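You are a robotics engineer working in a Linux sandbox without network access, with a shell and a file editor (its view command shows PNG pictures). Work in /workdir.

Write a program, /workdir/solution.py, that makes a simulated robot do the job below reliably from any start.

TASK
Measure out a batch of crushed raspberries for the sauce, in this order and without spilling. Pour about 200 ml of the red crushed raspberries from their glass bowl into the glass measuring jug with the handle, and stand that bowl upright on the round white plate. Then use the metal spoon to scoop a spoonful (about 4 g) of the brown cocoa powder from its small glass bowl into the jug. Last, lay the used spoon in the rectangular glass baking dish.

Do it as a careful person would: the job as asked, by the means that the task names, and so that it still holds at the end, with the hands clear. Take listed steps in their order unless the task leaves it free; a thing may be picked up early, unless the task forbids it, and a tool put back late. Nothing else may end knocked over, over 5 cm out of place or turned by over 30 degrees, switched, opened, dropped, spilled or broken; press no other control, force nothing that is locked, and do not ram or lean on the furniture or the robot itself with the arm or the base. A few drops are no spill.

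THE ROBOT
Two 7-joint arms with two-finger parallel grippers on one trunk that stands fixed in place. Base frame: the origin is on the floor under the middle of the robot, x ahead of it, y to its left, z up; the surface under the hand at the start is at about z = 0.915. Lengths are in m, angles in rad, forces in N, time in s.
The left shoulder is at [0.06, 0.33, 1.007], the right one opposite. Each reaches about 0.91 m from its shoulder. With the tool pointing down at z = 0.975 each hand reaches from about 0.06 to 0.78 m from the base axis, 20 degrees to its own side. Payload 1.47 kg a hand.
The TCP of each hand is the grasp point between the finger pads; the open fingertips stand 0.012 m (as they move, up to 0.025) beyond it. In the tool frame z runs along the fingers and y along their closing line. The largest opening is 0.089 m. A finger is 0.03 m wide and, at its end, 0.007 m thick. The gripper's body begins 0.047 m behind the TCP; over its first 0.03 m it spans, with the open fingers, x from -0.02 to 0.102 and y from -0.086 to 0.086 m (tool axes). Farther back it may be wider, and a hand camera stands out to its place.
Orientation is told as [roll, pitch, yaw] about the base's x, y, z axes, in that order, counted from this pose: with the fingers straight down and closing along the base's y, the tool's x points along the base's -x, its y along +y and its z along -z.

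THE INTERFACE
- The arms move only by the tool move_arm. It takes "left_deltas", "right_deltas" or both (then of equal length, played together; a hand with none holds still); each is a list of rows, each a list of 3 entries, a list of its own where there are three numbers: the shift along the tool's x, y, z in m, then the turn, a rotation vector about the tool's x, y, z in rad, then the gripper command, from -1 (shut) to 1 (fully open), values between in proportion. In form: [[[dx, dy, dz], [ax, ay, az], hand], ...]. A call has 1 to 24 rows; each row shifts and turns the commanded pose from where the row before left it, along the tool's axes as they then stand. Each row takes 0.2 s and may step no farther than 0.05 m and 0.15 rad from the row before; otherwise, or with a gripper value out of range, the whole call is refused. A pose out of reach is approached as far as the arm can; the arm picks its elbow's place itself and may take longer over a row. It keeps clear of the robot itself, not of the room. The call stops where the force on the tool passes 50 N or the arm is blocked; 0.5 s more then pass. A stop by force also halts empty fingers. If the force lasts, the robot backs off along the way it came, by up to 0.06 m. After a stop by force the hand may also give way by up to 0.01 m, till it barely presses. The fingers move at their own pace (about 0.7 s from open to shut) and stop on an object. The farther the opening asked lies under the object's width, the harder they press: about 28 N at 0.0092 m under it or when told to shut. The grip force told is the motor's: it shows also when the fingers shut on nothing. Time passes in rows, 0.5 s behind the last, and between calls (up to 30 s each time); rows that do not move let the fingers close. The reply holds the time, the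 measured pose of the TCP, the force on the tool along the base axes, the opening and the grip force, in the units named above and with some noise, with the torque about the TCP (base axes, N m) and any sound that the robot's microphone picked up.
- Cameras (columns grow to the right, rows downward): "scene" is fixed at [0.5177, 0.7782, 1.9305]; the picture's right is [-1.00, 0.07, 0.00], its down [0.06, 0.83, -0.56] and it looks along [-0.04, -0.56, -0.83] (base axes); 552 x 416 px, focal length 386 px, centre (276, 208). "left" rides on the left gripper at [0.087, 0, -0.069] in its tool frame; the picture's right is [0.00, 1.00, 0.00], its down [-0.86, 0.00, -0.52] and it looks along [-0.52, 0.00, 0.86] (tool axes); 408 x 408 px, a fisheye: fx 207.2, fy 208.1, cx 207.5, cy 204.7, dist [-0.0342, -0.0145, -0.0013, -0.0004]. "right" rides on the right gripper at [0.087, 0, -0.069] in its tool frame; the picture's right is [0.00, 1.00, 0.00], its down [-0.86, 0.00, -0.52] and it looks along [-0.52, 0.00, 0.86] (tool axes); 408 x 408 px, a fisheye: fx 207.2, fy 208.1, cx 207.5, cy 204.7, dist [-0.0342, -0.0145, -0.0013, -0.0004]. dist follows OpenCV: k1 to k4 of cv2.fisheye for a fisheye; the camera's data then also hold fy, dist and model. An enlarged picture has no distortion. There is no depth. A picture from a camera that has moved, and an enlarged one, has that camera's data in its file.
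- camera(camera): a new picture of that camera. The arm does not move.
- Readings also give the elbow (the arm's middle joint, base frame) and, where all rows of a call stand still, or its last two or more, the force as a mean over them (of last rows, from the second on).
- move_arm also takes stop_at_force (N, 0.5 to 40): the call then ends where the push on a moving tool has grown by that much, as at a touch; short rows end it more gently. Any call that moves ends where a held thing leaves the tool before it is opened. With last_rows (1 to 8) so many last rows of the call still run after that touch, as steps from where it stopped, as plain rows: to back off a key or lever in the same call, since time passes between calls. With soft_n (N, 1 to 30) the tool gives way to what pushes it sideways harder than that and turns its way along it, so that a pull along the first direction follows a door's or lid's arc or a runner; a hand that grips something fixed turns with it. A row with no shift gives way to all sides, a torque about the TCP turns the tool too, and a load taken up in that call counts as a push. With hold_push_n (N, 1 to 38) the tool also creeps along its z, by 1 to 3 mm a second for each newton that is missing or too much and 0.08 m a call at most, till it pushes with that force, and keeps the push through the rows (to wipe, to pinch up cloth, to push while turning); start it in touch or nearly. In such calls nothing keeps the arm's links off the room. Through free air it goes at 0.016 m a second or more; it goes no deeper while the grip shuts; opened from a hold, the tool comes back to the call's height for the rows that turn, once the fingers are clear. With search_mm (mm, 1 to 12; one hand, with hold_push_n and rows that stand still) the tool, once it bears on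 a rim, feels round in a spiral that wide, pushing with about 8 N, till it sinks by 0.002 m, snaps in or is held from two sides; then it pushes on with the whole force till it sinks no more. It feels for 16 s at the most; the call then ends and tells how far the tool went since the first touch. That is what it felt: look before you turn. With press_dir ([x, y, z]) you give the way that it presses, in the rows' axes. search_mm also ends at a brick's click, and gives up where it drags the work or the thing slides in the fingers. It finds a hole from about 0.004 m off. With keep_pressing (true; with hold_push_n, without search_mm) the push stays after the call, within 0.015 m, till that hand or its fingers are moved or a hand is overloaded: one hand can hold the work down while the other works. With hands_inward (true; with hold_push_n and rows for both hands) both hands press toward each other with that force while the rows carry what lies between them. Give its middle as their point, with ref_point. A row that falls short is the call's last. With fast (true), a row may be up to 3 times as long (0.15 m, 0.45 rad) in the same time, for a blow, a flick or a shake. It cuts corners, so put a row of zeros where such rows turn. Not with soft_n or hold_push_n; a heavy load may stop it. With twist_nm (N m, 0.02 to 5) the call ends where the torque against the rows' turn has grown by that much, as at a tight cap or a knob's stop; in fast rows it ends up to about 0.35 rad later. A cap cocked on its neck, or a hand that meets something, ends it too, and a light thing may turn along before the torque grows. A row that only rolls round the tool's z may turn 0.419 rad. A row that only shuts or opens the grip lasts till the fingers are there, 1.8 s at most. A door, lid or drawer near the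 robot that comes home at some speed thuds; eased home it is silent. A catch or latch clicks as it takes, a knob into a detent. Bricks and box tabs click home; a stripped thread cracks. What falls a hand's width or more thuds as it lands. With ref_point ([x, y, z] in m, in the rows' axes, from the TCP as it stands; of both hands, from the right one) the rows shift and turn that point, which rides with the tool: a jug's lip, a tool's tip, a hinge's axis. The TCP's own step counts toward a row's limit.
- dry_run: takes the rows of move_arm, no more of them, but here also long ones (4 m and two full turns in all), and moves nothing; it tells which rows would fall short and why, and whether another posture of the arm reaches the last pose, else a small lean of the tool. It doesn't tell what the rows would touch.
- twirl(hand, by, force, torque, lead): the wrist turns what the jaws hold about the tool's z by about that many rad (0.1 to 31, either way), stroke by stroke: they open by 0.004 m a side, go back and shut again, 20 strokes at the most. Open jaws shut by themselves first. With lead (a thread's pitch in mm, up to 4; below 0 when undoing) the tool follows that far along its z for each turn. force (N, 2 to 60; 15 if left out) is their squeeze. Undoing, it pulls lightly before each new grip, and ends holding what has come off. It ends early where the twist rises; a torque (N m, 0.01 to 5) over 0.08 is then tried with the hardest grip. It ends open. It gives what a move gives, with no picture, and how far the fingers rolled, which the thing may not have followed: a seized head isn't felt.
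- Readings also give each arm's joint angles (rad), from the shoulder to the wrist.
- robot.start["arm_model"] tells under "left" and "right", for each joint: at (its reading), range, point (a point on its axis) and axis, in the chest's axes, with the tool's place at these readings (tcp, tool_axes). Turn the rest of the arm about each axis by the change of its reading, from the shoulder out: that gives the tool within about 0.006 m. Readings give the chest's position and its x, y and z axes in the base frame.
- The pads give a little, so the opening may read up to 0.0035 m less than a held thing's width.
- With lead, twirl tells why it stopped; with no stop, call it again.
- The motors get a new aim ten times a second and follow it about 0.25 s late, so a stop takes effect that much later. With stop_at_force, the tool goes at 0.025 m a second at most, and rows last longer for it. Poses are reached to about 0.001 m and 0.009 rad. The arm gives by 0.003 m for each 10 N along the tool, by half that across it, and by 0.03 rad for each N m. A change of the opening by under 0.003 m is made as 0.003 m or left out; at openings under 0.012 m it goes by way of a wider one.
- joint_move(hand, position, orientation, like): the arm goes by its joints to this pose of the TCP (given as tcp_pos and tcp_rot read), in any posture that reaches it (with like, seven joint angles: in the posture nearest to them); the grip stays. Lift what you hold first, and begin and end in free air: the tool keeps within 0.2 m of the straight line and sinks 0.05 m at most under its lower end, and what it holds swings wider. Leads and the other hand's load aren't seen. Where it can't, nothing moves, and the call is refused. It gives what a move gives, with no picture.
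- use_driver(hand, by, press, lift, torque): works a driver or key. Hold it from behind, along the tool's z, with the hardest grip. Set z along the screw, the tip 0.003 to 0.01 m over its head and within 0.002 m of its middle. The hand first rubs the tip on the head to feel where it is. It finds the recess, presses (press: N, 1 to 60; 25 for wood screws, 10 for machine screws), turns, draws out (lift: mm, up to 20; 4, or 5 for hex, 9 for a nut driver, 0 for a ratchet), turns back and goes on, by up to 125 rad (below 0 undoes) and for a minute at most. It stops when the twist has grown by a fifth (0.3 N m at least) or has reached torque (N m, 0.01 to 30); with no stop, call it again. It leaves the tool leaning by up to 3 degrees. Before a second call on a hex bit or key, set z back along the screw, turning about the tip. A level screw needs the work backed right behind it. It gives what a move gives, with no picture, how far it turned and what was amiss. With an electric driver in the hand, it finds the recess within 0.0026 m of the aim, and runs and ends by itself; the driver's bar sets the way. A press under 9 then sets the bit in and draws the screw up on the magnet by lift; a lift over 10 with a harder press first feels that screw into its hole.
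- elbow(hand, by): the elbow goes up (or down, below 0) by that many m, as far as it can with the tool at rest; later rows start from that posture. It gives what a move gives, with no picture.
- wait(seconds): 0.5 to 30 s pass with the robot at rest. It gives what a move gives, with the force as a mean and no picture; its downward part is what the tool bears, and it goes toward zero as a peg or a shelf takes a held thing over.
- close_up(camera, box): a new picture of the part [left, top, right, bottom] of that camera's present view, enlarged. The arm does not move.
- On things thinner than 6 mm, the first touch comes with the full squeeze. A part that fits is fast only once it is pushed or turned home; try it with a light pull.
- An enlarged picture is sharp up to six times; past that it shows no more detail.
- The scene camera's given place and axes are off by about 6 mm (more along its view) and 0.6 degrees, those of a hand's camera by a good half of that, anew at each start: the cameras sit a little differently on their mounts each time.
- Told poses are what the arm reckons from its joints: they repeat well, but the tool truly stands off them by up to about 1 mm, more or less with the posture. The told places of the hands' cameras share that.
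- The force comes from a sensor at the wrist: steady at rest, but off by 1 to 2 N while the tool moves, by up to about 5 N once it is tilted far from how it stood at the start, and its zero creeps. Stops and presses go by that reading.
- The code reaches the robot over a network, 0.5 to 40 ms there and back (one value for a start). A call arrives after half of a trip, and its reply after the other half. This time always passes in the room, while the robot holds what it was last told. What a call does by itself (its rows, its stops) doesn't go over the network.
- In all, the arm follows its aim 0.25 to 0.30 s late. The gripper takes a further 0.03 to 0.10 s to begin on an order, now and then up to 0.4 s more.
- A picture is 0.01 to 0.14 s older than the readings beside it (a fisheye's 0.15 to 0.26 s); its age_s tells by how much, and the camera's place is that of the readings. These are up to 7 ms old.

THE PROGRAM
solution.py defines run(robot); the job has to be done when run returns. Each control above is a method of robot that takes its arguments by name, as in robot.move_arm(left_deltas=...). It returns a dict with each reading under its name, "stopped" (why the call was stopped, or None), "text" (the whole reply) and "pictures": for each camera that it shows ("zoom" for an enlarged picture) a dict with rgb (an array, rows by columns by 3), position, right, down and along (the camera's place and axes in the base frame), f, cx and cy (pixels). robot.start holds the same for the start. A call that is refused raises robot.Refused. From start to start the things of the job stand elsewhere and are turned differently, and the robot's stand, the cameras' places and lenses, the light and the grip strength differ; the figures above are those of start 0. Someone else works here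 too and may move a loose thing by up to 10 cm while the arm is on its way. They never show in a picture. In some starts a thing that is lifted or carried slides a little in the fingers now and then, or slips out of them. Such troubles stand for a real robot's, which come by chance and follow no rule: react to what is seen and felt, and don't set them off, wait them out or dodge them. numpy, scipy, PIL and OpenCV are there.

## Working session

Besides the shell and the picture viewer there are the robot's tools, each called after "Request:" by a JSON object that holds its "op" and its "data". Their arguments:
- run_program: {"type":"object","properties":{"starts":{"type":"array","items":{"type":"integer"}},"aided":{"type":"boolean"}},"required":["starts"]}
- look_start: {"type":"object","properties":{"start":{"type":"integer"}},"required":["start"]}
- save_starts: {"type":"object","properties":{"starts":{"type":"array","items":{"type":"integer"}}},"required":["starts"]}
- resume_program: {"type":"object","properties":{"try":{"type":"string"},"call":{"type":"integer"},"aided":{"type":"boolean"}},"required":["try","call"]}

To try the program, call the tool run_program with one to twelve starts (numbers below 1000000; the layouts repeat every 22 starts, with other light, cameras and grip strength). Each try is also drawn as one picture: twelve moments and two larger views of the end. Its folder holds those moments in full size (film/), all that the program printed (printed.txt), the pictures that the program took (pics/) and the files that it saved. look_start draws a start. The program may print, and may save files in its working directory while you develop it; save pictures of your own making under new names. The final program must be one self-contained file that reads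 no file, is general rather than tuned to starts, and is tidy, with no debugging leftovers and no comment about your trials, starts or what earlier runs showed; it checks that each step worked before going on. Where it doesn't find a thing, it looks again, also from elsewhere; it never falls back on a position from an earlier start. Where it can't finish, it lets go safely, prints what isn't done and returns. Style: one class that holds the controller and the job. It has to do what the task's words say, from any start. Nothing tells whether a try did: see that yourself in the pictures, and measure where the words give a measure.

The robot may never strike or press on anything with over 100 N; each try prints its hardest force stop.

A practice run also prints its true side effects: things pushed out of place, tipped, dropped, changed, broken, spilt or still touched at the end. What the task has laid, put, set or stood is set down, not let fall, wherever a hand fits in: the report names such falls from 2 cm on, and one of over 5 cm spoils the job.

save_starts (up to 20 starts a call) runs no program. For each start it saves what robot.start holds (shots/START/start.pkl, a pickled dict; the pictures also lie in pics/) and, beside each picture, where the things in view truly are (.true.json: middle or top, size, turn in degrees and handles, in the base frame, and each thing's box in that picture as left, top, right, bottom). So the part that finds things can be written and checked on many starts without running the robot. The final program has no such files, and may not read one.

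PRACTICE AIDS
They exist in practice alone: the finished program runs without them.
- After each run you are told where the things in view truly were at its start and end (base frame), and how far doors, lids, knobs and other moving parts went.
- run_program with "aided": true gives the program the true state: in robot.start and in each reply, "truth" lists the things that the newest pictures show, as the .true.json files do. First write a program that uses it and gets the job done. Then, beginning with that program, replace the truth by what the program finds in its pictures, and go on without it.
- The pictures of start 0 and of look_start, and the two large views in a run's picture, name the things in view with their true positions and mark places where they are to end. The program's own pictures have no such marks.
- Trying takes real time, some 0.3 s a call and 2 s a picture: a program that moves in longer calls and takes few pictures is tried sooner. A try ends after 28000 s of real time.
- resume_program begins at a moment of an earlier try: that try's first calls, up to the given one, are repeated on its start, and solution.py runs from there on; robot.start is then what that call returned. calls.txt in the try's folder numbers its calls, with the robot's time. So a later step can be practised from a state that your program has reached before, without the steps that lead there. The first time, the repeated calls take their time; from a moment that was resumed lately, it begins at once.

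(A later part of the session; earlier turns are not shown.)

```bash
cd /workdir; cat src/c1_look.py src/c2_plan.py
```

```text
    # ---------------------------------------------------------------- looking

    def corrected(self, camera, picture):
        """A picture with its camera's true place, as far as that is known, and with what blocks its view."""
        frame = camera_pose(picture) @ self.mount[camera]
        arms = [self.balls(hand, self.joints(hand), load=NO_BALLS) for hand in HANDS if hand != camera]
        picture = dict(picture, arms=np.concatenate([np.c_[centres[0], 0.85 * radii] for centres, radii in arms]))
        if self.held:
            picture["load"] = np.c_[moved(self.in_hand(), BALLS[self.held][:, :3]), BALLS[self.held][:, 3]]
        return dict(picture, position=frame[:3, 3], right=frame[:3, 0], down=frame[:3, 1], along=frame[:3, 2],
                    camera=camera, doubt=self.doubt[camera], opening=self.now.get(camera + "_gripper_width"))

    def picture(self, camera):
        return self.corrected(camera, self.call("camera", camera=camera)["pictures"][camera])

    def enlarged(self, camera, centre, radius, finest=0.0009):
        """The best picture that the camera gives of a ball, with pixels no finer than asked; None if out of view."""
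        data = self.cameras[camera]
        if camera in HANDS:
            frame = self.tool(camera) @ self.lens[camera]
            data = dict(data, position=frame[:3, 3], right=frame[:3, 0], down=frame[:3, 1], along=frame[:3, 2])
        size, middle = np.array(data["rgb"].shape[1::-1]), project(data, centre)
        distance = length(centre - data["position"])
        half = data["f"] * radius / distance
        if (np.abs(middle - size / 2) > size / 2 + 0.1 * half).any():
            return None
        low, high = np.maximum(middle - half, 0), np.minimum(middle + half, size)
        if camera in HANDS and length(np.maximum(size / 2 - low, high - size / 2)) > 225:
            return self.picture(camera)
        box = np.r_[low, high].round().astype(int).tolist()
        picture = self.corrected(camera, self.call("close_up", camera=camera, box=box)["pictures"]["zoom"])
        scale = distance / picture["f"] / finest
        if scale < 1:
            picture["rgb"] = cv2.resize(picture["rgb"], None, fx=scale, fy=scale, interpolation=cv2.INTER_AREA)
            picture.update({key: picture[key] * scale for key in ("f", "fy", "cx", "cy") if key in picture})
        return picture

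    def calibrate(self, picture, outline, spread):
        """Find how a camera sits on its mount from edges whose place is known."""
        frame = camera_pose(picture)
        change, _ = fit([dict(picture, doubt=0)],
                        lambda change: placed(frame @ np.linalg.inv(frame @ nudge(change)), outline), spread, blur=0)
        self.mount[picture["camera"]] = self.mount[picture["camera"]] @ nudge(change)

    def elsewhere(self, name, places):
        """Whether the other things leave room for this one at the places."""
        skip = (name, "lamp") + {"bowl": ("plate",), "plate": ("bowl",), "dish": ()}.get(name, ("dish",))
        return self.room(places * [1, 1, 0] + (COUNTER + 0.01) * UP, skip) > 0.02

    def favour(self, name, centre, bonus):
        """Weights for a search: none where other things stand, and more where this one was."""
        return lambda places: self.elsewhere(name, places) * (1 + bonus * (length(places - centre) < 0.012))

    def examine(self, name, guess, half):
        """Score and pose of a thing within half of a guess, from enlarged pictures."""
        centre, outline = guess[:3, 3], OUTLINES[name]
        radius = length(outline[outline[..., 2] < 0.2][:, :2]).max() + half + 0.02
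        pictures = [self.enlarged(camera, centre + SEARCH[name][0] * UP, radius) for camera in CAMERAS]
        pictures = [picture for picture in pictures if picture]
        if not pictures:
            return 0.0, guess
        score, rough = search(name, pictures, centre, half, self.favour(name, centre, 0.2))[0]
        if name == "lamp":
            rough = max(rough @ spun(UP, np.radians(np.arange(0, 360, 8))), key=lambda lamp: sum(
                edges(view, *crossing(view, placed(lamp, outline))).mean() for view in self.views))
        elif name in PLAIN:
            rough[:3, :3] = guess[:3, :3]
        elif name == "dish" and rough[:3, 0] @ guess[:3, 0] < 0:
            rough = rough @ spun(UP, np.pi)

        def shape(change):
            return placed(rough @ slide(change), outline)

        spread = [0.003, 0.003, 0.06 * (name not in PLAIN)]
        change, scores = fit(pictures, shape, spread)
        near = [picture for picture, seen in zip(pictures, scores)
                if seen > 0.6 * scores.max() and length(picture["position"] - centre) < 0.35]
        if near:
            change, _ = fit(near, shape, spread)
        return score, rough @ slide(change)

    def seek(self, names):
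        """Find things anywhere on the counter; where one does not show, look again from elsewhere."""
        self.views, missing = [], list(names)
        for number, stations in enumerate(((1, 1), (0, 0), (0, 1), (1, 0), (2, 2))):
            for hand, station in zip(HANDS, stations):
                if not self.held or hand != self.hand:
                    self.park(hand, station)
                    self.set_fingers(hand, 0.0)
                    self.views.append(self.picture(hand))
            if number == 0:
                continue
            self.views.append(self.picture("scene"))
            for name in missing[:]:
                centre = np.array([0.5, -0.05, COUNTER + RESTING.get(name, 0)])
                found = search(name, self.views, centre, 0.95 if name == "lamp" else 0.7, self.favour(name, centre, 0), 4)
                examined = sorted([self.examine(name, guess, 0.025) for score, guess in found if score > 0.7 * found[0][0]],
                                  key=lambda pair: -pair[0])
                if examined and examined[0][0] > max([SURE[name]] + [1.3 * score for score, _ in examined[1:]]):
                    self.things[name] = examined[0][1]
                    missing.remove(name)
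                    self.lost.discard(name)
            if not missing:
                break
        for hand in HANDS:
            if not self.held or hand != self.hand:
                self.park(hand)
        if set(missing) - {"lamp"}:
            raise RuntimeError("not found: " + ", ".join(missing))

    def survey(self):
        """Find all the things, and how the scene camera sits."""
        self.seek([name for name in SEARCH if name not in self.things])
        rims = np.concatenate([placed(self.things[name], OUTLINES[name]) for name in ROUND])
        centre = rims.mean((0, 1))
        self.calibrate(self.enlarged("scene", centre, length(rims - centre).max() + 0.03), rims,
                       [0.006, 0.006, 0.009, 0.01, 0.01, 0.01])
        self.doubt["scene"] = 0.004

    def confirm(self, name):
        """Whether a hand's camera, from close by, shows a thing about where it was; if so, refine its pose."""
        old, outline = self.things[name], OUTLINES[name]
        distance, camera = min((length(moved(self.tool(hand), LENS) - old[:3, 3]), hand) for hand in HANDS)
        if distance > 0.35 or name == "dish":
            return False
        picture = self.picture(camera)
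        change, _ = fit([picture], lambda change: placed(old @ slide(change), outline),
                        [0.005, 0.005, 0.06 * (name not in PLAIN)], blur=0.001)
        pixels, normals = crossing(picture, placed(old @ slide(change), outline))
        part = PARTS.get(name, np.zeros_like)(outline[:, 0, 0]).astype(int)
        shown = np.bincount(part, sample(np.float32(~hidden(picture)), pixels[None])[0])
        scores = (np.bincount(part, edges(picture, pixels, normals)) / (shown + 1))[shown > 0.35 * np.bincount(part)]
        if len(scores) and scores.min() > 0.6:
            self.things[name] = old @ slide(change)
            return True
        return False

    def look(self, name):
        """Bring the pose of a thing up to date; tells whether it is still about where it was."""
        if self.confirm(name):
            return True
        old = new = self.things[name]
        for half in (0.12, 0.06, 0.06):
            guess = new
            score, new = self.examine(name, guess, half)
            if name in ROUND and length((new - guess)[:3, 3]) < 0.018:
                new[:3, :3] = guess[:3, :3]
            if apart(name, guess, new) < 0.018:
                break
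            self.act("wait", seconds=0.5)
        stayed = apart(name, old, new) < 0.018
        if score < (LIKELY if stayed else SURE[name]):
            self.lost.add(name)
            raise RuntimeError(f"the {name} is out of sight")
        self.things[name] = new
        return stayed

    def look_round(self):
        """Notice things that have been moved."""
        pictures = [self.picture(camera) for camera in CAMERAS]
        self.views += pictures
        for name, thing in list(self.things.items()):
            if name != "lamp" and not (name == "plate" and self.on_plate()):
                centre = thing[:3, 3]
                _, rough = search(name, pictures, centre, 0.12, self.favour(name, centre, 0.3))[0]
                if length(rough[:3, 3] - centre) > 0.015:
                    score, new = self.examine(name, thing, 0.12)
                    if score > SURE[name]:
                        self.things[name] = new

    def in_hand(self):
        """The pose of the held thing."""
        return self.aim[self.hand] @ np.linalg.inv(self.grip)

    def pried(self):
        """How far the held thing has forced the fingers apart since they shut on it."""
        return self.now[self.hand + "_gripper_width"] - self.first_width

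    def look_in_hand(self):
        """Bring the grip up to date, since things give, slide and roll in the fingers."""
        tool, outline, empty = self.aim[self.hand], OUTLINES[self.held], not self.load
        if self.held == "bowl":
            picture, guesses = self.picture(self.hand), [(self.grip, [0.001, 0.003, 0.003, 0.06, 0.06, 0], 0.25)]
            for sag in (0.15, 0.3, 0.45) if self.pried() > 0.002 else ():
                sagged = self.slid(self.first_grip, [0, 0, -0.005 - 0.035 * sag, 0, -sag, 0])
                guesses.append((sagged, [0.002, 0.003, 0.004, 0.06, 0.06, 0], 0.45))
        else:
            picture = self.enlarged(self.hand, moved(self.in_hand(), [0.055, 0, 0]), 0.06, 0.0004) or self.picture(self.hand)
            outline = outline[(outline[:, 0, 0] > 0) & (outline[:, 0, 0] < (1 if empty else 0.07))]
            guesses = [(self.grip, [0.006, 0.0007, 0.001, 0, 0.1, 0.01], 0.25)]
            for roll in (0, 0.3, -0.3) if empty else ():
                rolled = self.slid(self.first_grip, [0, 0, 0, roll, 0, 0])
                guesses.append((rolled, [0.008, 0.0007, 0.001, 0.1, 0.1, 0.01], 0.58))
        picture, best = dict(picture, load=NO_BALLS, doubt=0.002), 0.0
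        for grip, spread, needed in guesses:
            change, (score,) = fit([picture], lambda change: placed(tool @ np.linalg.inv(self.slid(grip, change)), outline),
                                   spread, blur=0.0008 if self.held == "bowl" else 0.0005)
            if score > max(needed, best + 0.02):
                self.grip, best = self.slid(grip, change), score

    def slid(self, grip, change):
        """The grip after the held thing has shifted and turned about the pads; for the spoon, x runs along its handle."""
        pads = pose(grip[:3, 3])
        if self.held == "spoon":
            pads = pose(moved(grip, [-0.008, 0, 0.016]), tool_axes(np.cross(HANDLE, grip[:3, 1]), grip[:3, 1]))
        return pads @ np.linalg.inv(pads @ nudge(change)) @ grip

    def contents(self, name, cameras):
        """The ml of raspberries in a standing vessel, by each camera that sees their edge through its mouth."""
        (level, radius, widening, volume), (mouth, height) = GAUGES[name], ROUND[name]
        thing, circle, volumes = self.things[name], strokes(ring(1, 0), step=0.05), []
        rim = OUTLINES[name][OUTLINES[name][:, 0, 2] > height - 0.004]
        for picture in filter(None, [self.enlarged(camera, moved(thing, 0.06 * UP), 0.12, 0.0005) for camera in cameras]):
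            shift, _ = fit([picture], lambda shift: placed(pose([*shift, 0]) @ thing, rim), [0.003, 0.003])
            centre = thing[:3, 3] + [*shift, 0]
            pixels = project(picture, centre + level * UP + radius * circle[:, 0])
            crossings = on_level(picture, pixels, centre[2] + height) - centre
            arc = circle[(length(crossings[:, :2]) < mouth - 0.008) & (sample(np.float32(~hidden(picture)), pixels[None])[0] > 0.5)]
            if len(arc) > 0.12 * len(circle):
                (_, _, more), scores = fit([dict(picture, doubt=0)],
                                           lambda change: centre + level * UP + change + arc * (radius + widening * change[2]),
                                           [0.002, 0.002, 0.008], blur=0.0005, response=red_edges)
                if scores[0] > 0.12:
                    volumes.append(volume + 1e6 * np.pi * more * (radius + widening * more / 2) ** 2)
        return volumes

    def spoonful(self):
        """The g of cocoa on the spoon, from the area of its heap; the heap's mirror image is a deeper brown."""
        spoon, step = self.in_hand(), 0.0005
        picture = self.enlarged(self.hand, moved(spoon, SPOON_HEAD), 0.055, step)
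        offsets = level_grid([0.012, 0], 84, step, 0)
        pixels = project(picture, moved(spoon, SPOON_HEAD + 0.006 * UP + offsets))
        red, _, blue = np.moveaxis(sample(smooth(picture["rgb"].astype(np.float32), 0.7), pixels), 2, 0)
        brown, paleness = sample(tint(picture, "brown"), pixels) > 0.5, blue / (red + 1)
        on_head = length(offsets / [0.024, 0.015, 1]) < 1
        heap = patch(brown & (paleness > 0.24), on_head)
        if heap.any():
            heap = patch(brown & (np.abs(paleness / np.median(paleness[heap]) - 1.05) < 0.27), on_head)
        return HEAP_WEIGHT * (1e4 * step ** 2 * heap.sum()) ** 2

    def on_plate(self):
        return "bowl" in self.things and length((self.things["bowl"] - self.things["plate"])[:2, 3]) < 0.045

    def in_dish(self):
        if "spoon" not in self.things:
            return False
        ends = moved(np.linalg.inv(self.things["dish"]) @ self.things["spoon"], BALLS["spoon"][:, :3])
        return (np.abs(ends[:, :2]) < DISH_FLOOR + 0.015).all()

    def free_spots(self, radius):
        """Places between the things where the counter shows bare for that far round, each with its room to spare."""
        centre, count = np.mean([self.things[name][:3, 3] for name in ("jug", "cocoa", "plate")], 0), 160
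        places = level_grid(centre, count, MAP_STEP, COUNTER)
        among = np.zeros(places.shape[:2], np.uint8)
        feet = np.concatenate([moved(thing, ring(0.045, 0)) for thing in [*self.things.values(), *self.vacated.values()]])
        cv2.fillConvexPoly(among, cv2.convexHull(np.round((feet - centre)[:, :2] / MAP_STEP + count).astype(np.int32)), 1)
        plain = np.max([sample(1 - clutter(view).max(2) - hidden(view).astype(np.float32), project(view, places))
                        for view in self.views], 0)
        for name, thing in self.vacated.items():
            plain[length(moved(np.linalg.inv(thing), places)[..., :2] / FOOTPRINTS[name]) < 1] = 1
        bare = ndimage.distance_transform_edt((smooth(plain, 1) > 0.5) & (self.room(places + 0.01 * UP) > 0.005)) * MAP_STEP
        spare = np.minimum(bare - radius, ndimage.distance_transform_edt(among) * MAP_STEP - 0.02)
        spots = []
        while spare.max() > 0 and len(spots) < 40:
            at = np.unravel_index(spare.argmax(), spare.shape)
            spots.append([*places[at], spare[at]])
            spare[length(places - places[at]) < 0.035] = 0
        return np.reshape(spots, (-1, 4))

    # --------------------------------------------------------------- planning

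    @staticmethod
    def transit(a, b):
        """Two legs of poses from a to b that climb early and sink late."""
        way = []
        for share in np.arange(1, 11) / 10:
            goal = between(a, b, share)
            rise = b[..., 2, 3] - a[..., 2, 3]
            goal[..., 2, 3] = a[..., 2, 3] + rise * np.clip(2 * share - (rise < 0), 0, 1)
            way.append(goal)
        return way[:6], way[6:]

    def trial(self, name, hand, grip, stage, alone):
        """For each way of a stage: the first and the last posture, and the least merit on it."""
        ways = np.swapaxes(stage.ways @ grip, 0, 1)
        begin, miss = self.postures(hand, ways[0])
        end, margin, near = begin.copy(), np.full(len(begin), -1.0), miss < 0.002
        load = NO_BALLS if stage.picks else self.carried(name, grip)
        if near.any():
            end[near], margin[near] = self.rehearse(hand, begin[near], ways[:, near], touching=stage.touching + (name,),
                                                    load=load, opening=0.02, alone=alone)
        return begin, end, margin

    def chain(self, name, hand, grip, stages, held=False):
        """The cheapest way through the first stage from which the arm can run through the others too.

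        Gives the cost of all, the index of that way and its first posture, or None.
        """
        around = dict(load=self.carried(name, grip), opening=0.02, alone=not held)
        tools, ends, total, firsts = self.aim[hand][None], self.joints(hand)[None], np.zeros(1), None
        for stage in stages:
            ways, needed = np.swapaxes(stage.ways @ grip, 0, 1), -0.004 if stage.picks else 0.0 if held else 0.005
            begin, q, margin = self.trial(name, hand, grip, stage, not held)
            after = np.flatnonzero(margin > needed)
            if not len(after):
                return None
            level = stage.level and (held or firsts is not None)
            before, after = (a.ravel() for a in np.meshgrid(np.arange(len(total) if level else 1), after))
            cost = total[before] + stage.cost[after] + (0.3 if level else 0.03) * np.abs(begin[after] - ends[before]).max(1)
            likely = np.argsort(cost - 60 * np.minimum(margin[after], 0.02))[:160]
            before, after, cost = before[likely], after[likely], cost[likely]
            q, margin = q[after], margin[after]
            if level:
                q = ends[before]
                for leg in self.transit(tools[before], ways[0][after]):
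                    q, passing = self.rehearse(hand, q, leg, touching=(name,), **around)
                    q, margin = self.raised(hand, q), np.minimum(margin, passing)
                q, passing = self.rehearse(hand, q, ways[:, after], touching=stage.touching + (name,), **around)
                margin = np.minimum(margin, passing)
            total = cost + 60 * (0.02 - np.minimum(margin, 0.02)) + stage.picks * (margin < 0.005) * (80 - 2000 * margin)
            order = np.array([i for i in np.argsort(total) if margin[i] > needed], int)
            order = order[np.sort(np.unique(after[order], return_index=True)[1])]
            if not len(order):
                return None
            before, after = before[order], after[order]
            firsts = [(i, begin[i]) for i in after] if firsts is None else [firsts[i] for i in before]
            tools, ends, total = ways[-1][after], q[order], total[order]
        return (total[0], *firsts[0])

    @staticmethod
    def bowl_grip(lean, side):
        """A pinch on the wall that leans round the closing line by that many degrees."""
        radius, height = ROUND["bowl"]
        wall, lean = turn(ACROSS, np.radians(17)), np.radians(lean)
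        axes = wall @ tool_axes(-UP, side * AHEAD) @ turn(ACROSS, lean)
        inside = 0.041 + 0.01 * lean - 0.025 * np.cos(lean) - 0.015 * np.sin(lean)
        return pose([radius - 0.001, 0, height] - inside * wall @ UP, axes)

    @staticmethod
    def spoon_grip(along, lean, side):
        """A grip on the handle's edges with a corner of the fingertips on the counter and the camera to that side."""
        axes = turn(UP, np.pi * (side < 0)) @ turn(ACROSS, -np.radians(lean)) @ tool_axes(-UP, -ACROSS)
        return pose([along, 0, -RESTING["spoon"]] - axes @ [-0.015, 0, 0.025], axes)

    def grips(self, name, working):
        """Grips with their costs: the firm ones for pouring and scooping, or all that serve for carrying."""
        if name == "bowl":
            return [((lean / 15) ** 2, self.bowl_grip(lean, side))
                    for lean in ((0,) if working else (0, 12, 22, 30, 38, 46)) for side in (1, -1)]
        choices = [(0, -0.018, 40, 1), (7, -0.018, 55, 1)] if working else [
            (0, -0.018, 40, 1), (0.2, -0.018, 20, 1), (0.3, -0.018, 40, -1), (0.4, -0.018, 20, -1),
            (3, -0.048, 40, 1), (3, 0.007, 40, -1), (3.5, -0.048, 0, -1), (3.5, 0.007, 0, 1),
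            (4, 0.007, 55, -1), (4, 0.02, 40, -1), (5, -0.075, 0, -1)]
        return [(cost, self.spoon_grip(*choice)) for cost, *choice in choices]

    @staticmethod
    def approach(name):
        """From where the fingers come to a thing, in its own frame: along the wall of the bowl, else from above."""
        return turn(ACROSS, np.radians(17 * (name == "bowl"))) @ UP

    def picking(self, name, things):
        """Ways that come to things at these poses, draw them clear of what stands close by and lift them."""
        shifts = np.concatenate([[0 * UP], 0.02 * heading(COMPASS[::2]), 0.04 * heading(COMPASS[::2])])
        balls = moved(things, BALLS[name][:, :3])[:, None] + shifts[:, None] + 0.015 * UP
        gaps = (self.room(balls, (name, "plate") if name == "bowl" else ()) - BALLS[name][:, 3]).min(2)
        clear = pose(shifts[np.argmax(np.minimum(gaps, 0.01), 1)]) @ things
        steps = [things @ pose(PINCH[name][3] * self.approach(name)), things] + [
            pose(height * UP) @ clear for height in (0.015, 0.07) + (0.14,) * (name == "bowl")]
        touching = ("counter", "plate") if self.on_plate() else ("counter",)
        return Stage(np.stack(steps, 1), np.zeros(len(things)), touching, False, picks=True)

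    def lifting(self, name):
        thing = self.things[name]
        return self.picking(name, pose(thing[:3, 3]) @ spun(UP, COMPASS) if name == "bowl" else thing[None])

    def pouring_pose(self, direction, lip, tilt):
        """The bowl tilted by that many degrees with its lip, which lies that far round from the grip, over the jug."""
        radius, height = ROUND["bowl"]
        above = ROUND["jug"][1] + np.interp(tilt, [0, 20, 30, 45, 60], [0.114, 0.09, 0.07, 0.05, 0.038])
        spout = pose(np.multiply.outer(above, UP) + 0.005 * AHEAD) @ spun(ACROSS, np.radians(tilt))
        return (pose(self.things["jug"][:3, 3]) @ spun(UP, direction) @ spout @ pose([-radius, 0, -height])
                @ spun(UP, -np.asarray(lip)))

    def pouring(self):
        direction, lip = POURS.T
        ways = self.pouring_pose(direction[:, None], lip[:, None], np.array([0, 18, 36, 54, 70, 36, 0]))
        return Stage(ways, 1.2 * (np.pi - np.abs(lip)) ** 2, ("jug",), True)

    def standing(self):
        """Ways that bring the bowl down on the plate, from above or, to reach farther, from the robot's side."""
        place = self.things["plate"][:3, 3] + FLOORS["plate"] * UP
        back = heading(bearing(min(map(self.shoulder, HANDS), key=lambda shoulder: length(shoulder - place)) - place))
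        ways, cost = [], []
        for short in (0, 0.008, 0.016, 0.026, 0.036):
            for coming, height in ((0, 0.09), (0.06, 0.09), (0.06, 0.05)):
                steps = place + short * back + [coming * back + height * UP, 0.035 * UP, 0 * UP]
                ways.append(pose(steps) @ spun(UP, COMPASS)[:, None])
                cost.append(np.full(len(COMPASS), 70 * short + 1500 * max(short - 0.016, 0) + coming))
        return Stage(np.concatenate(ways), np.concatenate(cost), ("counter", "plate"), True)

    @staticmethod
    def spoon_pose(place, direction, point, pitch, roll=0.0):
        """The spoon with a point of it at the place, pitched head down and rolled by that many degrees."""
        axes = turn(UP, direction) @ turn(ACROSS, np.radians(pitch)) @ turn(AHEAD, np.radians(roll))
        return pose(place - axes @ point, axes)

    def scooping(self):
        """Ways that dip the spoon's tip into the cocoa, sweep it to the far wall and lift it out level."""
        ahead, height, pitch, deep = np.array([
            [-0.020, 0.085, 42, 0], [-0.018, 0.040, 45, 0], [-0.004, 0.0155, 45, 1], [0.010, 0.0105, 42, 1],
            [0.023, 0.0125, 35, 1], [0.031, 0.019, 27, 0.7], [0.034, 0.0315, 17, 0.3], [0.034, 0.047, 7, 0],
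            [0.034, 0.064, 0, 0], [0.034, 0.145, 0, 0]]).T
        direction = COMPASS[:, None]
        tip = self.things["cocoa"][:3, 3] + ahead[:, None] * heading(direction) + np.outer(height - deep * self.depth, UP)
        return Stage(self.spoon_pose(tip, direction, SPOON_TIP, pitch), np.zeros(len(COMPASS)), ("cocoa", "counter"), False)

    def tipping(self):
        """Ways that turn the spoon over in the mouth of the jug, best of all head down."""
        ways, cost = [], []
        share = np.array([0, 0.25, 0.5, 0.75, 1, 0.5])
        for pitch, roll, sink, extra in ((95, 0, 0.02, 0), (80, 90, 0.02, 0.1), (80, -90, 0.02, 0.1), (62, 95, 0.015, 0.5),
                                         (62, -95, 0.015, 0.5), (40, 100, 0.01, 1.2), (40, -100, 0.01, 1.2),
                                         (50, 70, 0.015, 2), (50, -70, 0.015, 2)):
            height = ROUND["jug"][1] + 0.03 + np.array([0, 0, -0.5, -1, -1, 0]) * sink + [0, 0, 0, 0, 0, 0.02]
            head = self.things["jug"][:3, 3] + height[:, None] * UP
            ways.append(self.spoon_pose(head, COMPASS[:, None], SPOON_HEAD, share * pitch, share * roll))
            cost.append(np.full(len(COMPASS), extra))
        return Stage(np.concatenate(ways), np.concatenate(cost), ("jug",), True)

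    def laying(self):
        """Ways that bring the spoon down flat on the floor of the dish."""
        x, y, yaw = (a.ravel() for a in np.meshgrid(np.arange(-4, 5) * 0.025, np.arange(-3, 4) * 0.02, COMPASS))
        spoon = pose(np.c_[x, y, np.full(len(x), FLOORS["dish"] + RESTING["spoon"])]) @ spun(UP, yaw)
        balls = BALLS["spoon"]
        spare = (DISH_FLOOR - np.abs(moved(spoon, balls[:, :3])[..., :2]) - balls[:, 3:]).min((1, 2))
        inside = spare > 0.008
        ways = self.things["dish"] @ pose(np.outer([0.065, 0.03, 0], UP)) @ spoon[inside, None]
        return Stage(ways, 40 * np.maximum(0.04 - spare[inside], 0), ("counter",), False)

    def resting(self, takers):
        """Ways that put the held thing down on the counter where one of the takers can pick it up again."""
        name = self.held
        spots = self.free_spots(0.085 if name == "bowl" else 0.06)
        things = (pose(spots[:, :3] + RESTING.get(name, 0) * UP)[:, None] @ spun(UP, COMPASS)).reshape(-1, 4, 4)
        if not len(things):
            raise RuntimeError("there is no room on the counter")
        cost = np.full(len(things), np.inf)
        for extra, hand, grip, _ in takers:
            margin = self.trial(name, hand, grip, self.picking(name, things), True)[2]
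            cost = np.minimum(cost, np.where(margin > 0.01, extra + 60 * np.maximum(0.03 - margin, 0), np.inf))
        if name == "bowl":
            cost = np.repeat(np.sort(cost.reshape(len(spots), -1))[:, 1], len(COMPASS))
        cost += np.repeat(30 * np.maximum(0.04 - spots[:, 3], 0), len(COMPASS))
        ways = pose(np.outer([0.14 if name == "bowl" else 0.07, 0.03, 0], UP)) @ things[:, None]
        return Stage(ways[cost < np.inf], cost[cost < np.inf], ("counter",), name == "bowl")
```

```bash
cd /workdir; cat src/b_motion.py; cat tools/t83.py; cat tools/callseq.py; ls runs/056_start1104 runs/056_start1104/pics
```

```text
class Cook:
    """Holds the controller and the job."""

    def __init__(self, robot):
        self.robot = robot
        self.now = dict(robot.start)
        self.chest = np.array(self.now["chest position"])
        self.aim = {hand: self.tool(hand) for hand in HANDS}
        self.opening = {hand: min(self.now[hand + "_gripper_width"], 0.089) for hand in HANDS}
        self.things, self.vacated, self.lost, self.views = {}, {}, set(), []
        self.held = self.hand = self.grip = None
        self.first_grip, self.first_width, self.regrips = None, 0.0, 0
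        self.fills, self.kept = [], np.inf
        self.cocoa, self.load, self.depth = 0.0, 0.0, -0.002
        self.cameras = {camera: dict(picture) for camera, picture in self.now["pictures"].items()}
        self.lens = {hand: np.linalg.inv(self.tool(hand)) @ camera_pose(self.cameras[hand]) for hand in HANDS}
        self.mount = {camera: np.eye(4) for camera in CAMERAS}
        self.doubt = {"scene": 0.011, "left": 0.005, "right": 0.005}
        self.random = np.random.default_rng(0)
        for hand in HANDS:
            self.calibrate(dict(self.corrected(hand, self.cameras[hand]), opening=None),
                           placed(self.tool(hand), FINGER_EDGES), [0.002, 0.002, 0.003, 0.004, 0.004, 0.004])
            self.opening[hand] = 0.0

    # ---------------------------------------------------------------- readings

    def call(self, control, **arguments):
        reply = getattr(self.robot, control)(**arguments)
        self.now.update(reply)
        return reply

    def act(self, control, **arguments):
        """Call a control that takes time; gives the reason if it stopped early or was broken off."""
        refusal = None
        for _ in range(4):
            try:
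                reply = self.call("wait", seconds=0.5) if refusal else self.call(control, **arguments)
                return refusal or reply["stopped"]
            except self.robot.Refused as error:
                refusal = refusal or str(error)
        raise RuntimeError(refusal)

    def tool(self, hand):
        axes = Rotation.from_euler("xyz", self.now[hand + "_tcp_rot"]).as_matrix() @ TOOL_DOWN
        return pose(self.now[hand + "_tcp_pos"], axes)

    def joints(self, hand):
        return np.array(self.now[hand + "_joint angles"])

    # -------------------------------------------------------------- arm model

    def forward(self, hand, q):
        """Tool poses, joint places and joint axes for rows of joint angles."""
        model = self.robot.start["arm_model"][hand]
        change = np.atleast_2d(q) - model["at"]
        axes, shift = np.tile(np.eye(3), (len(change), 1, 1)), np.tile(self.chest, (len(change), 1))
        places, hinges = np.empty((2, len(change), 7, 3))
        for i, (point, axis) in enumerate(zip(np.array(model["point"]), unit(model["axis"]))):
            places[:, i], hinges[:, i] = axes @ point + shift, axes @ axis
            cross, angle = np.cross(np.eye(3), axis), change[:, i, None, None]
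            axes = axes @ (np.eye(3) + np.sin(angle) * cross + (1 - np.cos(angle)) * (cross @ cross))
            shift = places[:, i] - axes @ point
        return pose(axes @ model["tcp"] + shift, axes @ np.transpose(model["tool_axes"])), places, hinges

    def limits(self, hand):
        return np.transpose(self.robot.start["arm_model"][hand]["range"])

    def solve(self, hand, goals, q, steps, unwind=0.0, rise=0.0):
        """Joint angles near q that reach the goals, found as the arm finds them, and by how much they miss.

        The spare joint can be used to unwind the upper arm or to raise the elbow.
        """
        low, high = self.limits(hand)
        for step in range(steps + 1):
            tool, places, hinges = self.forward(hand, q)
            twist = goals[..., :3, :3] @ np.swapaxes(tool[:, :3, :3], 1, 2)
            sine = (twist[:, [2, 0, 1], [1, 2, 0]] - twist[:, [1, 2, 0], [2, 0, 1]]) / 2
            angle = np.arctan2(length(sine), (np.trace(twist, axis1=1, axis2=2) - 1) / 2)
            error = np.c_[goals[..., :3, 3] - tool[:, :3, 3], 0.3 * unit(sine) * angle[:, None]]
            if step == steps:
                return q, length(error)
            error *= np.minimum(1, 0.12 / (length(error) + 1e-9))[:, None]
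            columns = np.concatenate([np.cross(hinges, tool[:, None, :3, 3] - places), 0.3 * hinges], 2)
            jacobian = np.swapaxes(columns, 1, 2)
            climb = np.cross(hinges, places[:, 3:4] - places)[..., 2] * (np.arange(7) < 3)
            wish = (rise * climb - unwind * q * (np.arange(7) == 2)) * (step < steps - 4)
            rest = error[..., None] - jacobian @ wish[..., None]
            change = columns @ np.linalg.solve(jacobian @ columns + 1e-4 * np.eye(6), rest)
            q = np.clip(q + wish + change[..., 0], low + 0.03, high - 0.03)

    def postures(self, hand, goals):
        """Elbow-up postures for tool poses, and by how much they miss."""
        sign = -1 if hand == "left" else 1
        toward = bearing(goals[:, :3, 3] - 0.2 * goals[:, :3, 2] - self.shoulder(hand))
        q = np.tile([0, -0.1, 0, 1.6, 0, 1.4, 0.0], (len(goals), 1))
        q[:, 0] = sign * toward
        rest = np.swapaxes(self.forward(hand, q)[0][:, :3, :3], 1, 2) @ goals[:, :3, :3]
        q[:, 6] = sign * np.arctan2(rest[:, 1, 0] - rest[:, 0, 1], rest[:, 0, 0] + rest[:, 1, 1])
        return self.solve(hand, goals, q, 24, unwind=0.3)

    def raised(self, hand, q):
        """The postures to which raising the elbow leads, unless it would wind the upper arm farther round."""
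        higher = self.solve(hand, self.forward(hand, q)[0], q, 18, rise=4)[0]
        return np.where(np.abs(higher[:, 2:3]) < np.abs(q[:, 2:3]), higher, q)

    def shoulder(self, hand):
        return self.chest + self.robot.start["arm_model"][hand]["point"][0]

    def balls(self, hand, q, opening=None, load=None):
        """Centres and radii of balls over the arm, the hand, the fingers and what they hold."""
        tool, places, hinges = self.forward(hand, q)
        opening = self.opening[hand] if opening is None else opening
        side, tip = opening / 2 + 0.005, self.fingertip(opening) - 0.008
        fingers = [[x, s * y, z, r] for s in (-1, 1) for x, y, z, r in (
            (-0.008, side, tip, 0.008), (0.008, side, tip, 0.008), (0, side + 0.004, -0.015, 0.014),
            (0, side / 2 + 0.045, -0.05, 0.016))]
        if load is None:
            load = self.carried(self.held, self.grip) if self.held and hand == self.hand else NO_BALLS
        own = np.r_[HAND_BALLS, fingers, load]
        shoulder, elbow, wrist = places[:, 1], places[:, 3], places[:, 5]
        forearm = hinges[:, 4] * np.sum((elbow - wrist) * hinges[:, 4], -1)[:, None]
        links = [(shoulder + elbow) / 2, elbow] + [wrist + share * forearm for share in (0.75, 0.5, 0.25, 0)]
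        radii = np.r_[0.075, 0.085, 0.065, 0.055, 0.055, 0.062, own[:, 3]]
        return np.concatenate([np.stack(links, 1), moved(tool, own[:, :3])], 1), radii

    @staticmethod
    def carried(name, grip):
        """The balls over a thing in the frame of the tool; a grip is the tool's pose in the frame of the thing."""
        return np.c_[moved(np.linalg.inv(grip), BALLS[name][:, :3]), BALLS[name][:, 3]]

    @staticmethod
    def fingertip(opening):
        """How far the fingertips stand beyond the TCP."""
        return np.interp(opening, [0, 0.025, 0.04, 0.089], [0.025, 0.0245, 0.023, 0.012])

    def room(self, centres, skip=()):
        """Distances from points to the nearest thing on the counter."""
        nearest = np.full(centres.shape[:-1], 1.0)
        for name, thing in self.things.items():
            if name in skip or name == "spoon":
                continue
            local = (centres - thing[:3, 3]) @ thing[:3, :3]
            flat = local[..., :2]
            if name == "lamp":
                gaps = length(local[..., None, :] - BALLS[name][:, :3]) - BALLS[name][:, 3]
                nearest = np.minimum(nearest, gaps.min(-1))
                continue
            if name == "dish":
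                outside = length(np.maximum(np.abs(flat) - DISH_HALF, 0))
                sideways, above = np.maximum(outside, (DISH_FLOOR - np.abs(flat)).min(-1)), local[..., 2] - DISH_HEIGHT
            else:
                sideways, above = length(flat) - ROUND[name][0] - 0.003, local[..., 2] - ROUND[name][1]
            if name == "jug":
                for end in (-0.105, 0.064):
                    sideways = np.minimum(sideways, length(flat - [end, 0]) - 0.026)
            nearest = np.minimum(nearest, np.hypot(np.maximum(sideways, 0), np.maximum(above, 0))
                                 + np.minimum(np.maximum(sideways, above), 0))
        return nearest

    def clearance(self, hand, q, touching=(), opening=None, load=None, alone=False):
        """The least gap between the arm and the room; the fingers and their load may touch what is named."""
        centres, radii = self.balls(hand, q, opening, load)
        tips = 6 + len(HAND_BALLS)
        gaps = np.c_[self.room(centres[:, :tips]), self.room(centres[:, tips:], touching)]
        floor = centres[..., 2] - COUNTER
        floor[:, :6] -= [-1, 0.11, 0.11, 0.11, 0.11, 0.09]
        if "counter" in touching:
            floor[:, tips:] = 1
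        gaps = np.minimum(np.minimum(gaps, floor), SIDE_ROOM - np.abs(centres[..., 1])) - radii
        gaps[:, :6] -= 0.015
        other = HANDS[hand == "left"]
        for top, radius in ((self.chest + [-0.03, 0, 1], 0.06), (self.shoulder(hand), 0.075)):
            offset = centres[:, 5:] - top
            offset[..., 2] = np.maximum(offset[..., 2], 0)
            gaps[:, 5:] = np.minimum(gaps[:, 5:], length(offset) - radius - radii[5:])
        own = length(centres[:, 6:, None] - centres[:, None, :4]) - radii[6:, None] - radii[:4]
        least = np.minimum(gaps.min(1), own.min((1, 2)) + 0.01)
        if not alone:
            theirs, their_radii = self.balls(other, self.joints(other))
            apart = length(centres[:, :, None] - theirs[0]) - radii[:, None] - their_radii
            least = np.minimum(least, apart.min((1, 2)) - 0.01)
        return least

    def merit(self, hand, q, miss, **around):
        """How good postures are: positive where they reach their pose, within the joints' range and clear."""
        low, high = self.limits(hand)
        spare = np.minimum(q - low, high - q)
        spare[:, 3] = np.minimum(spare[:, 3], 2 * (q[:, 3] - 0.4))
        worst = np.minimum(self.clearance(hand, q, **around), 0.1 * (spare.min(1) - 0.1))
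        return np.where(miss < 0.002, np.minimum(worst, 0.06), np.minimum(worst, 0) - miss)

    def rehearse(self, hand, q, way, **around):
        """Follow a way (poses, or rows of poses) in thought; gives the last postures and the least merit."""
        q = np.tile(q, (len(way[-1]), 1)) if np.ndim(q) == 1 and np.ndim(way[-1]) == 3 else np.atleast_2d(q)
        least = np.full(len(q), np.inf)
        for goals in way:
            q, miss = self.solve(hand, goals, q, 5)
            least = np.minimum(least, self.merit(hand, q, miss, **around))
        return q, least

    # ----------------------------------------------------------------- moving

    def rows(self, hand, way, speed, spin):
        """Rows for move_arm that lead through the poses at these speeds (m/s, rad/s)."""
        grip = float(np.clip(self.opening[hand] / 0.0445 - 1, -1, 1))
        rows, last = [], self.aim[hand]
        for goal in way:
            count = max(length(goal[:3, 3] - last[:3, 3]) / min(0.2 * speed, 0.048),
                        length(turn_vector(last[:3, :3].T @ goal[:3, :3])) / min(0.2 * spin, 0.145))
            count, first = max(1, int(np.ceil(count - 1e-6))), last
            for i in range(count):
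                following = between(first, goal, (i + 1) / count)
                step = np.linalg.inv(last) @ following
                rows.append(([step[:3, 3].tolist(), turn_vector(step[:3, :3]).tolist(), grip], following))
                last = following
        return rows

    def follow(self, hand, way, speed=0.15, spin=0.6, **options):
        """Move the tool through the poses; gives the reason if the arm stopped early."""
        rows = self.rows(hand, way, speed, spin)
        for first in range(0, len(rows), 24):
            part = rows[first:first + 24]
            stopped = self.act("move_arm", **{hand + "_deltas": [row for row, _ in part]}, **options)
            self.aim[hand] = part[-1][1]
            off = length(self.tool(hand)[:3, 3] - self.aim[hand][:3, 3])
            if stopped or off > 0.012:
                self.aim[hand] = self.tool(hand)
                return stopped or "the arm fell short"
        return None

    def shifted(self, hand, shift):
        return pose(shift) @ self.aim[hand]

    def inward(self, hand):
        """The level direction from the tool to its shoulder."""
        return heading(bearing(self.shoulder(hand) - self.aim[hand][:3, 3]))

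    def set_fingers(self, hand, opening):
        self.opening[hand] = opening
        self.follow(hand, [self.aim[hand]] * 2)
        return self.now[hand + "_gripper_width"]

    def elbow_drop(self, hand, planned, actual):
        elbows = self.forward(hand, np.vstack([planned, actual]))[1][:, 3]
        return float(elbows[0, 2] - elbows[1, 2])

    def raise_elbow(self, hand):
        q = self.joints(hand)[None]
        drop = self.elbow_drop(hand, self.raised(hand, q), q)
        if drop > 0.005:
            self.act("elbow", hand=hand, by=drop + 0.01)

    def legs(self, hand, postures):
        """Cut a way into legs after which the elbow has to be raised again; gives them and the postures taken."""
        legs, taken, q = [[]], [], self.joints(hand)[None]
        for posture, tool in zip(postures, self.forward(hand, postures)[0]):
            q, miss = self.solve(hand, tool[None], q, 3)
            if miss[0] > 0.004:
                return None, None
            legs[-1].append(posture)
            taken.append(q[0])
            if self.elbow_drop(hand, posture, q) > 0.04:
                legs, q = legs + [[]], self.raised(hand, q)
        return [np.array(leg) for leg in legs if leg], np.vstack([taken, self.raised(hand, q)])

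    def free_way(self, hand, goal):
        """Legs of postures that lead the arm through free air to the goal, or None."""
        start = self.joints(hand)
        needed = min(0.02, self.clearance(hand, np.array([start, goal])).min() - 0.004)
        low, high = self.limits(hand)
        for attempt in range(300):
            spread = self.random.normal(size=7) * (0.1 + attempt / 500) * [1, 1, 0, 1, 0.6, 1, 1]
            lifted = spread + np.array([0, -0.3, 0, -0.2, 0, 0.4, 0]) * self.random.uniform(0, 1.5)
            shares = ((0.5,), (0.1, 0.9))[attempt % 2] if attempt else ()
            stops = [start] + [np.clip(start + s * (goal - start) + lifted, low + 0.1, high - 0.1) for s in shares] + [goal]
            postures = np.concatenate([np.linspace(a, b, 2 + int(np.abs(b - a).max() / 0.12))[1:]
                                       for a, b in zip(stops, stops[1:])])
            if self.clearance(hand, postures).min() >= needed:
                legs, taken = self.legs(hand, postures)
                if (legs and self.clearance(hand, taken).min() >= needed - 0.005
                        and (attempt > 60 or abs(taken[-1, 2]) < 1.2)):
                    return legs
        return None

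    def travel(self, hand, goal):
        """Go to a posture along a checked way; tells whether the arm got there."""
        legs = self.free_way(hand, goal)
        for leg in legs or ():
            if self.follow(hand, self.forward(hand, leg)[0], speed=0.24, spin=0.72):
                return False
            self.raise_elbow(hand)
        return legs is not None

    def park(self, hand, station=0):
        """Draw the arm back to a high lookout on its own side."""
        there = np.abs(self.forward(hand, LOOKOUTS[station])[0][0] - self.aim[hand]).max() < 0.02
        return there or self.travel(hand, LOOKOUTS[station])
from data import *
def load(run,n):
    p=json.load(open(f'/workdir/runs/{run}/pics/{n}.json')); p['rgb']=cv2.imread(f'/workdir/runs/{run}/pics/{n}.png')[...,::-1].copy()
    for k in('position','right','down','along'): p[k]=np.array(p[k])
    return p
if __name__=='__main__':
    R='051_start1067'
    d=fake(11); d.things['bowl']=pose([0.888,-0.029,0.921]); true=pose([0.504,-0.311,0.924],turn(UP,np.radians(170)))
    P=[dict(load(R,n),doubt=0.005) for n in('212_zoom','213_zoom','214_zoom')]
    print(list(P[0]))
    it=iter(P); d.enlarged=lambda *a: next(it)
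    sc,T=Cook.examine(d,'spoon',true,0.025); print(sc,T[:3,3],np.degrees(bearing(T[:3,0])))
    mont([draw(p,placed(T,OUTLINES['spoon']),s=1) for p in P],'/workdir/view/a.png',3,1.0)
    for T2 in (true,T):
        d.things['spoon']=T2; st=d.lifting('spoon')
        print([round(1000*d.trial('spoon','right',g,st,True)[2].max()) for _,g in d.grips('spoon',False)])
        print([d.chain('spoon','right',g,[st]) is not None for _,g in d.grips('spoon',False)])
import sys
L=[l.split() for l in open(f'/workdir/runs/{sys.argv[1]}/calls.txt') if l[0].isdigit()]
s=''
for l in L[:int(sys.argv[2])]:
    if int(l[0])%20==0: s+=f' [{l[0]}:{float(l[1]):.0f}]'
    s+={'move_arm':'m','camera':'c','close_up':'z','wait':'W','elbow':'e'}[l[3]]
print(s)
runs/056_start1104:
calls.txt
film
film.png
pics
printed.txt
solution.py

runs/056_start1104/pics:
000_left.json
000_left.png
000_right.json
000_right.png
000_scene.json
000_scene.png
006_left.json
006_left.png
012_right.json
012_right.png
020_left.json
020_left.png
028_right.json
028_right.png
029_scene.json
029_scene.png
030_zoom.json
030_zoom.png
031_zoom.json
031_zoom.png
032_zoom.json
032_zoom.png
033_zoom.json
033_zoom.png
034_zoom.json
034_zoom.png
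035_zoom.json
035_zoom.png
036_zoom.json
036_zoom.png
037_zoom.json
037_zoom.png
038_zoom.json
038_zoom.png
039_zoom.json
039_zoom.png
040_zoom.json
040_zoom.png
041_zoom.json
041_zoom.png
042_zoom.json
042_zoom.png
043_zoom.json
043_zoom.png
044_zoom.json
044_zoom.png
045_left.json
045_left.png
047_zoom.json
047_zoom.png
048_zoom.json
048_zoom.png
049_left.json
049_left.png
050_zoom.json
050_zoom.png
051_zoom.json
051_zoom.png
052_zoom.json
052_zoom.png
053_zoom.json
053_zoom.png
054_zoom.json
054_zoom.png
055_zoom.json
055_zoom.png
056_zoom.json
056_zoom.png
057_zoom.json
057_zoom.png
058_zoom.json
058_zoom.png
061_left.json
061_left.png
068_right.json
068_right.png
069_scene.json
069_scene.png
070_left.json
070_left.png
071_zoom.json
071_zoom.png
072_zoom.json
072_zoom.png
073_right.json
073_right.png
074_zoom.json
074_zoom.png
081_left.json
081_left.png
091_right.json
091_right.png
092_scene.json
092_scene.png
093_zoom.json
093_zoom.png
095_zoom.json
095_zoom.png
096_zoom.json
096_zoom.png
099_left.json
099_left.png
106_right.json
106_right.png
107_scene.json
107_scene.png
108_zoom.json
108_zoom.png
110_right.json
110_right.png
111_zoom.json
111_zoom.png
129_left.json
129_left.png
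136_right.json
136_right.png
146_left.json
146_left.png
155_right.json
155_right.png
156_scene.json
156_scene.png
157_left.json
157_left.png
158_zoom.json
158_zoom.png
159_zoom.json
159_zoom.png
160_zoom.json
160_zoom.png
161_zoom.json
161_zoom.png
162_zoom.json
162_zoom.png
163_zoom.json
163_zoom.png
164_zoom.json
164_zoom.png
165_zoom.json
165_zoom.png
166_zoom.json
166_zoom.png
168_left.json
168_left.png
175_right.json
175_right.png
176_scene.json
176_scene.png
177_left.json
177_left.png
178_zoom.json
178_zoom.png
179_zoom.json
179_zoom.png
180_right.json
180_right.png
181_zoom.json
181_zoom.png
188_left.json
188_left.png
197_right.json
197_right.png
198_scene.json
198_scene.png
199_zoom.json
199_zoom.png
200_zoom.json
200_zoom.png
201_zoom.json
201_zoom.png
204_left.json
204_left.png
212_right.json
212_right.png
213_scene.json
213_scene.png
214_zoom.json
214_zoom.png
215_right.json
215_right.png
216_zoom.json
216_zoom.png
234_left.json
234_left.png
241_right.json
241_right.png
249_left.json
249_left.png
258_right.json
258_right.png
259_scene.json
259_scene.png
260_left.json
260_left.png
261_zoom.json
261_zoom.png
262_zoom.json
262_zoom.png
263_left.json
263_left.png
264_zoom.json
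264_zoom.png
265_zoom.json
265_zoom.png
266_zoom.json
266_zoom.png
267_zoom.json
267_zoom.png
268_zoom.json
268_zoom.png
269_zoom.json
269_zoom.png
271_left.json
271_left.png
277_right.json
277_right.png
278_scene.json
278_scene.png
279_left.json
279_left.png
280_zoom.json
280_zoom.png
281_zoom.json
281_zoom.png
282_right.json
282_right.png
283_zoom.json
283_zoom.png
289_left.json
289_left.png
298_right.json
298_right.png
299_scene.json
299_scene.png
300_zoom.json
300_zoom.png
301_zoom.json
301_zoom.png
302_zoom.json
302_zoom.png
305_left.json
305_left.png
312_right.json
312_right.png
313_scene.json
313_scene.png
314_zoom.json
314_zoom.png
315_right.json
315_right.png
316_zoom.json
316_zoom.png
334_left.json
334_left.png
341_right.json
341_right.png
349_left.json
349_left.png
358_right.json
358_right.png
359_scene.json
359_scene.png
360_left.json
360_left.png
361_zoom.json
361_zoom.png
362_zoom.json
362_zoom.png
363_left.json
363_left.png
364_zoom.json
364_zoom.png
365_zoom.json
365_zoom.png
366_zoom.json
366_zoom.png
367_zoom.json
367_zoom.png
368_zoom.json
368_zoom.png
369_zoom.json
369_zoom.png
371_left.json
371_left.png
377_right.json
377_right.png
378_scene.json
378_scene.png
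379_left.json
379_left.png
380_zoom.json
380_zoom.png
381_zoom.json
381_zoom.png
382_right.json
382_right.png
383_zoom.json
383_zoom.png
389_left.json
389_left.png
398_right.json
398_right.png
399_scene.json
399_scene.png
400_zoom.json
400_zoom.png
401_zoom.json
401_zoom.png
402_zoom.json
402_zoom.png
405_left.json
405_left.png
411_right.json
411_right.png
412_scene.json
412_scene.png
413_zoom.json
413_zoom.png
414_right.json
414_right.png
415_zoom.json
415_zoom.png
433_left.json
433_left.png
439_right.json
439_right.png
448_left.json
448_left.png
456_right.json
456_right.png
457_scene.json
457_scene.png
458_left.json
458_left.png
459_zoom.json
459_zoom.png
460_zoom.json
460_zoom.png
461_zoom.json
461_zoom.png
462_zoom.json
462_zoom.png
463_zoom.json
463_zoom.png
464_left.json
464_left.png
465_zoom.json
465_zoom.png
466_zoom.json
466_zoom.png
467_zoom.json
467_zoom.png
469_left.json
469_left.png
475_right.json
475_right.png
476_scene.json
476_scene.png
477_left.json
477_left.png
478_zoom.json
478_zoom.png
479_zoom.json
479_zoom.png
480_right.json
480_right.png
481_zoom.json
481_zoom.png
487_left.json
487_left.png
495_right.json
495_right.png
496_scene.json
496_scene.png
497_zoom.json
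497_zoom.png
498_zoom.json
498_zoom.png
499_zoom.json
499_zoom.png
502_left.json
502_left.png
507_right.json
507_right.png
508_scene.json
508_scene.png
509_zoom.json
509_zoom.png
510_right.json
510_right.png
511_zoom.json
511_zoom.png
529_left.json
529_left.png
535_right.json
535_right.png
543_left.json
543_left.png
550_right.json
550_right.png
551_scene.json
551_scene.png
552_left.json
552_left.png
553_zoom.json
553_zoom.png
554_zoom.json
554_zoom.png
555_left.json
555_left.png
556_zoom.json
556_zoom.png
557_zoom.json
557_zoom.png
558_zoom.json
558_zoom.png
559_zoom.json
559_zoom.png
560_zoom.json
560_zoom.png
561_zoom.json
561_zoom.png
563_left.json
563_left.png
569_right.json
569_right.png
570_scene.json
570_scene.png
571_left.json
571_left.png
572_zoom.json
572_zoom.png
573_zoom.json
573_zoom.png
574_right.json
574_right.png
575_zoom.json
575_zoom.png
581_left.json
581_left.png
587_right.json
587_right.png
588_scene.json
588_scene.png
589_zoom.json
589_zoom.png
590_zoom.json
590_zoom.png
591_zoom.json
591_zoom.png
594_left.json
594_left.png
600_right.json
600_right.png
601_scene.json
601_scene.png
602_zoom.json
602_zoom.png
603_right.json
603_right.png
604_zoom.json
604_zoom.png
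```

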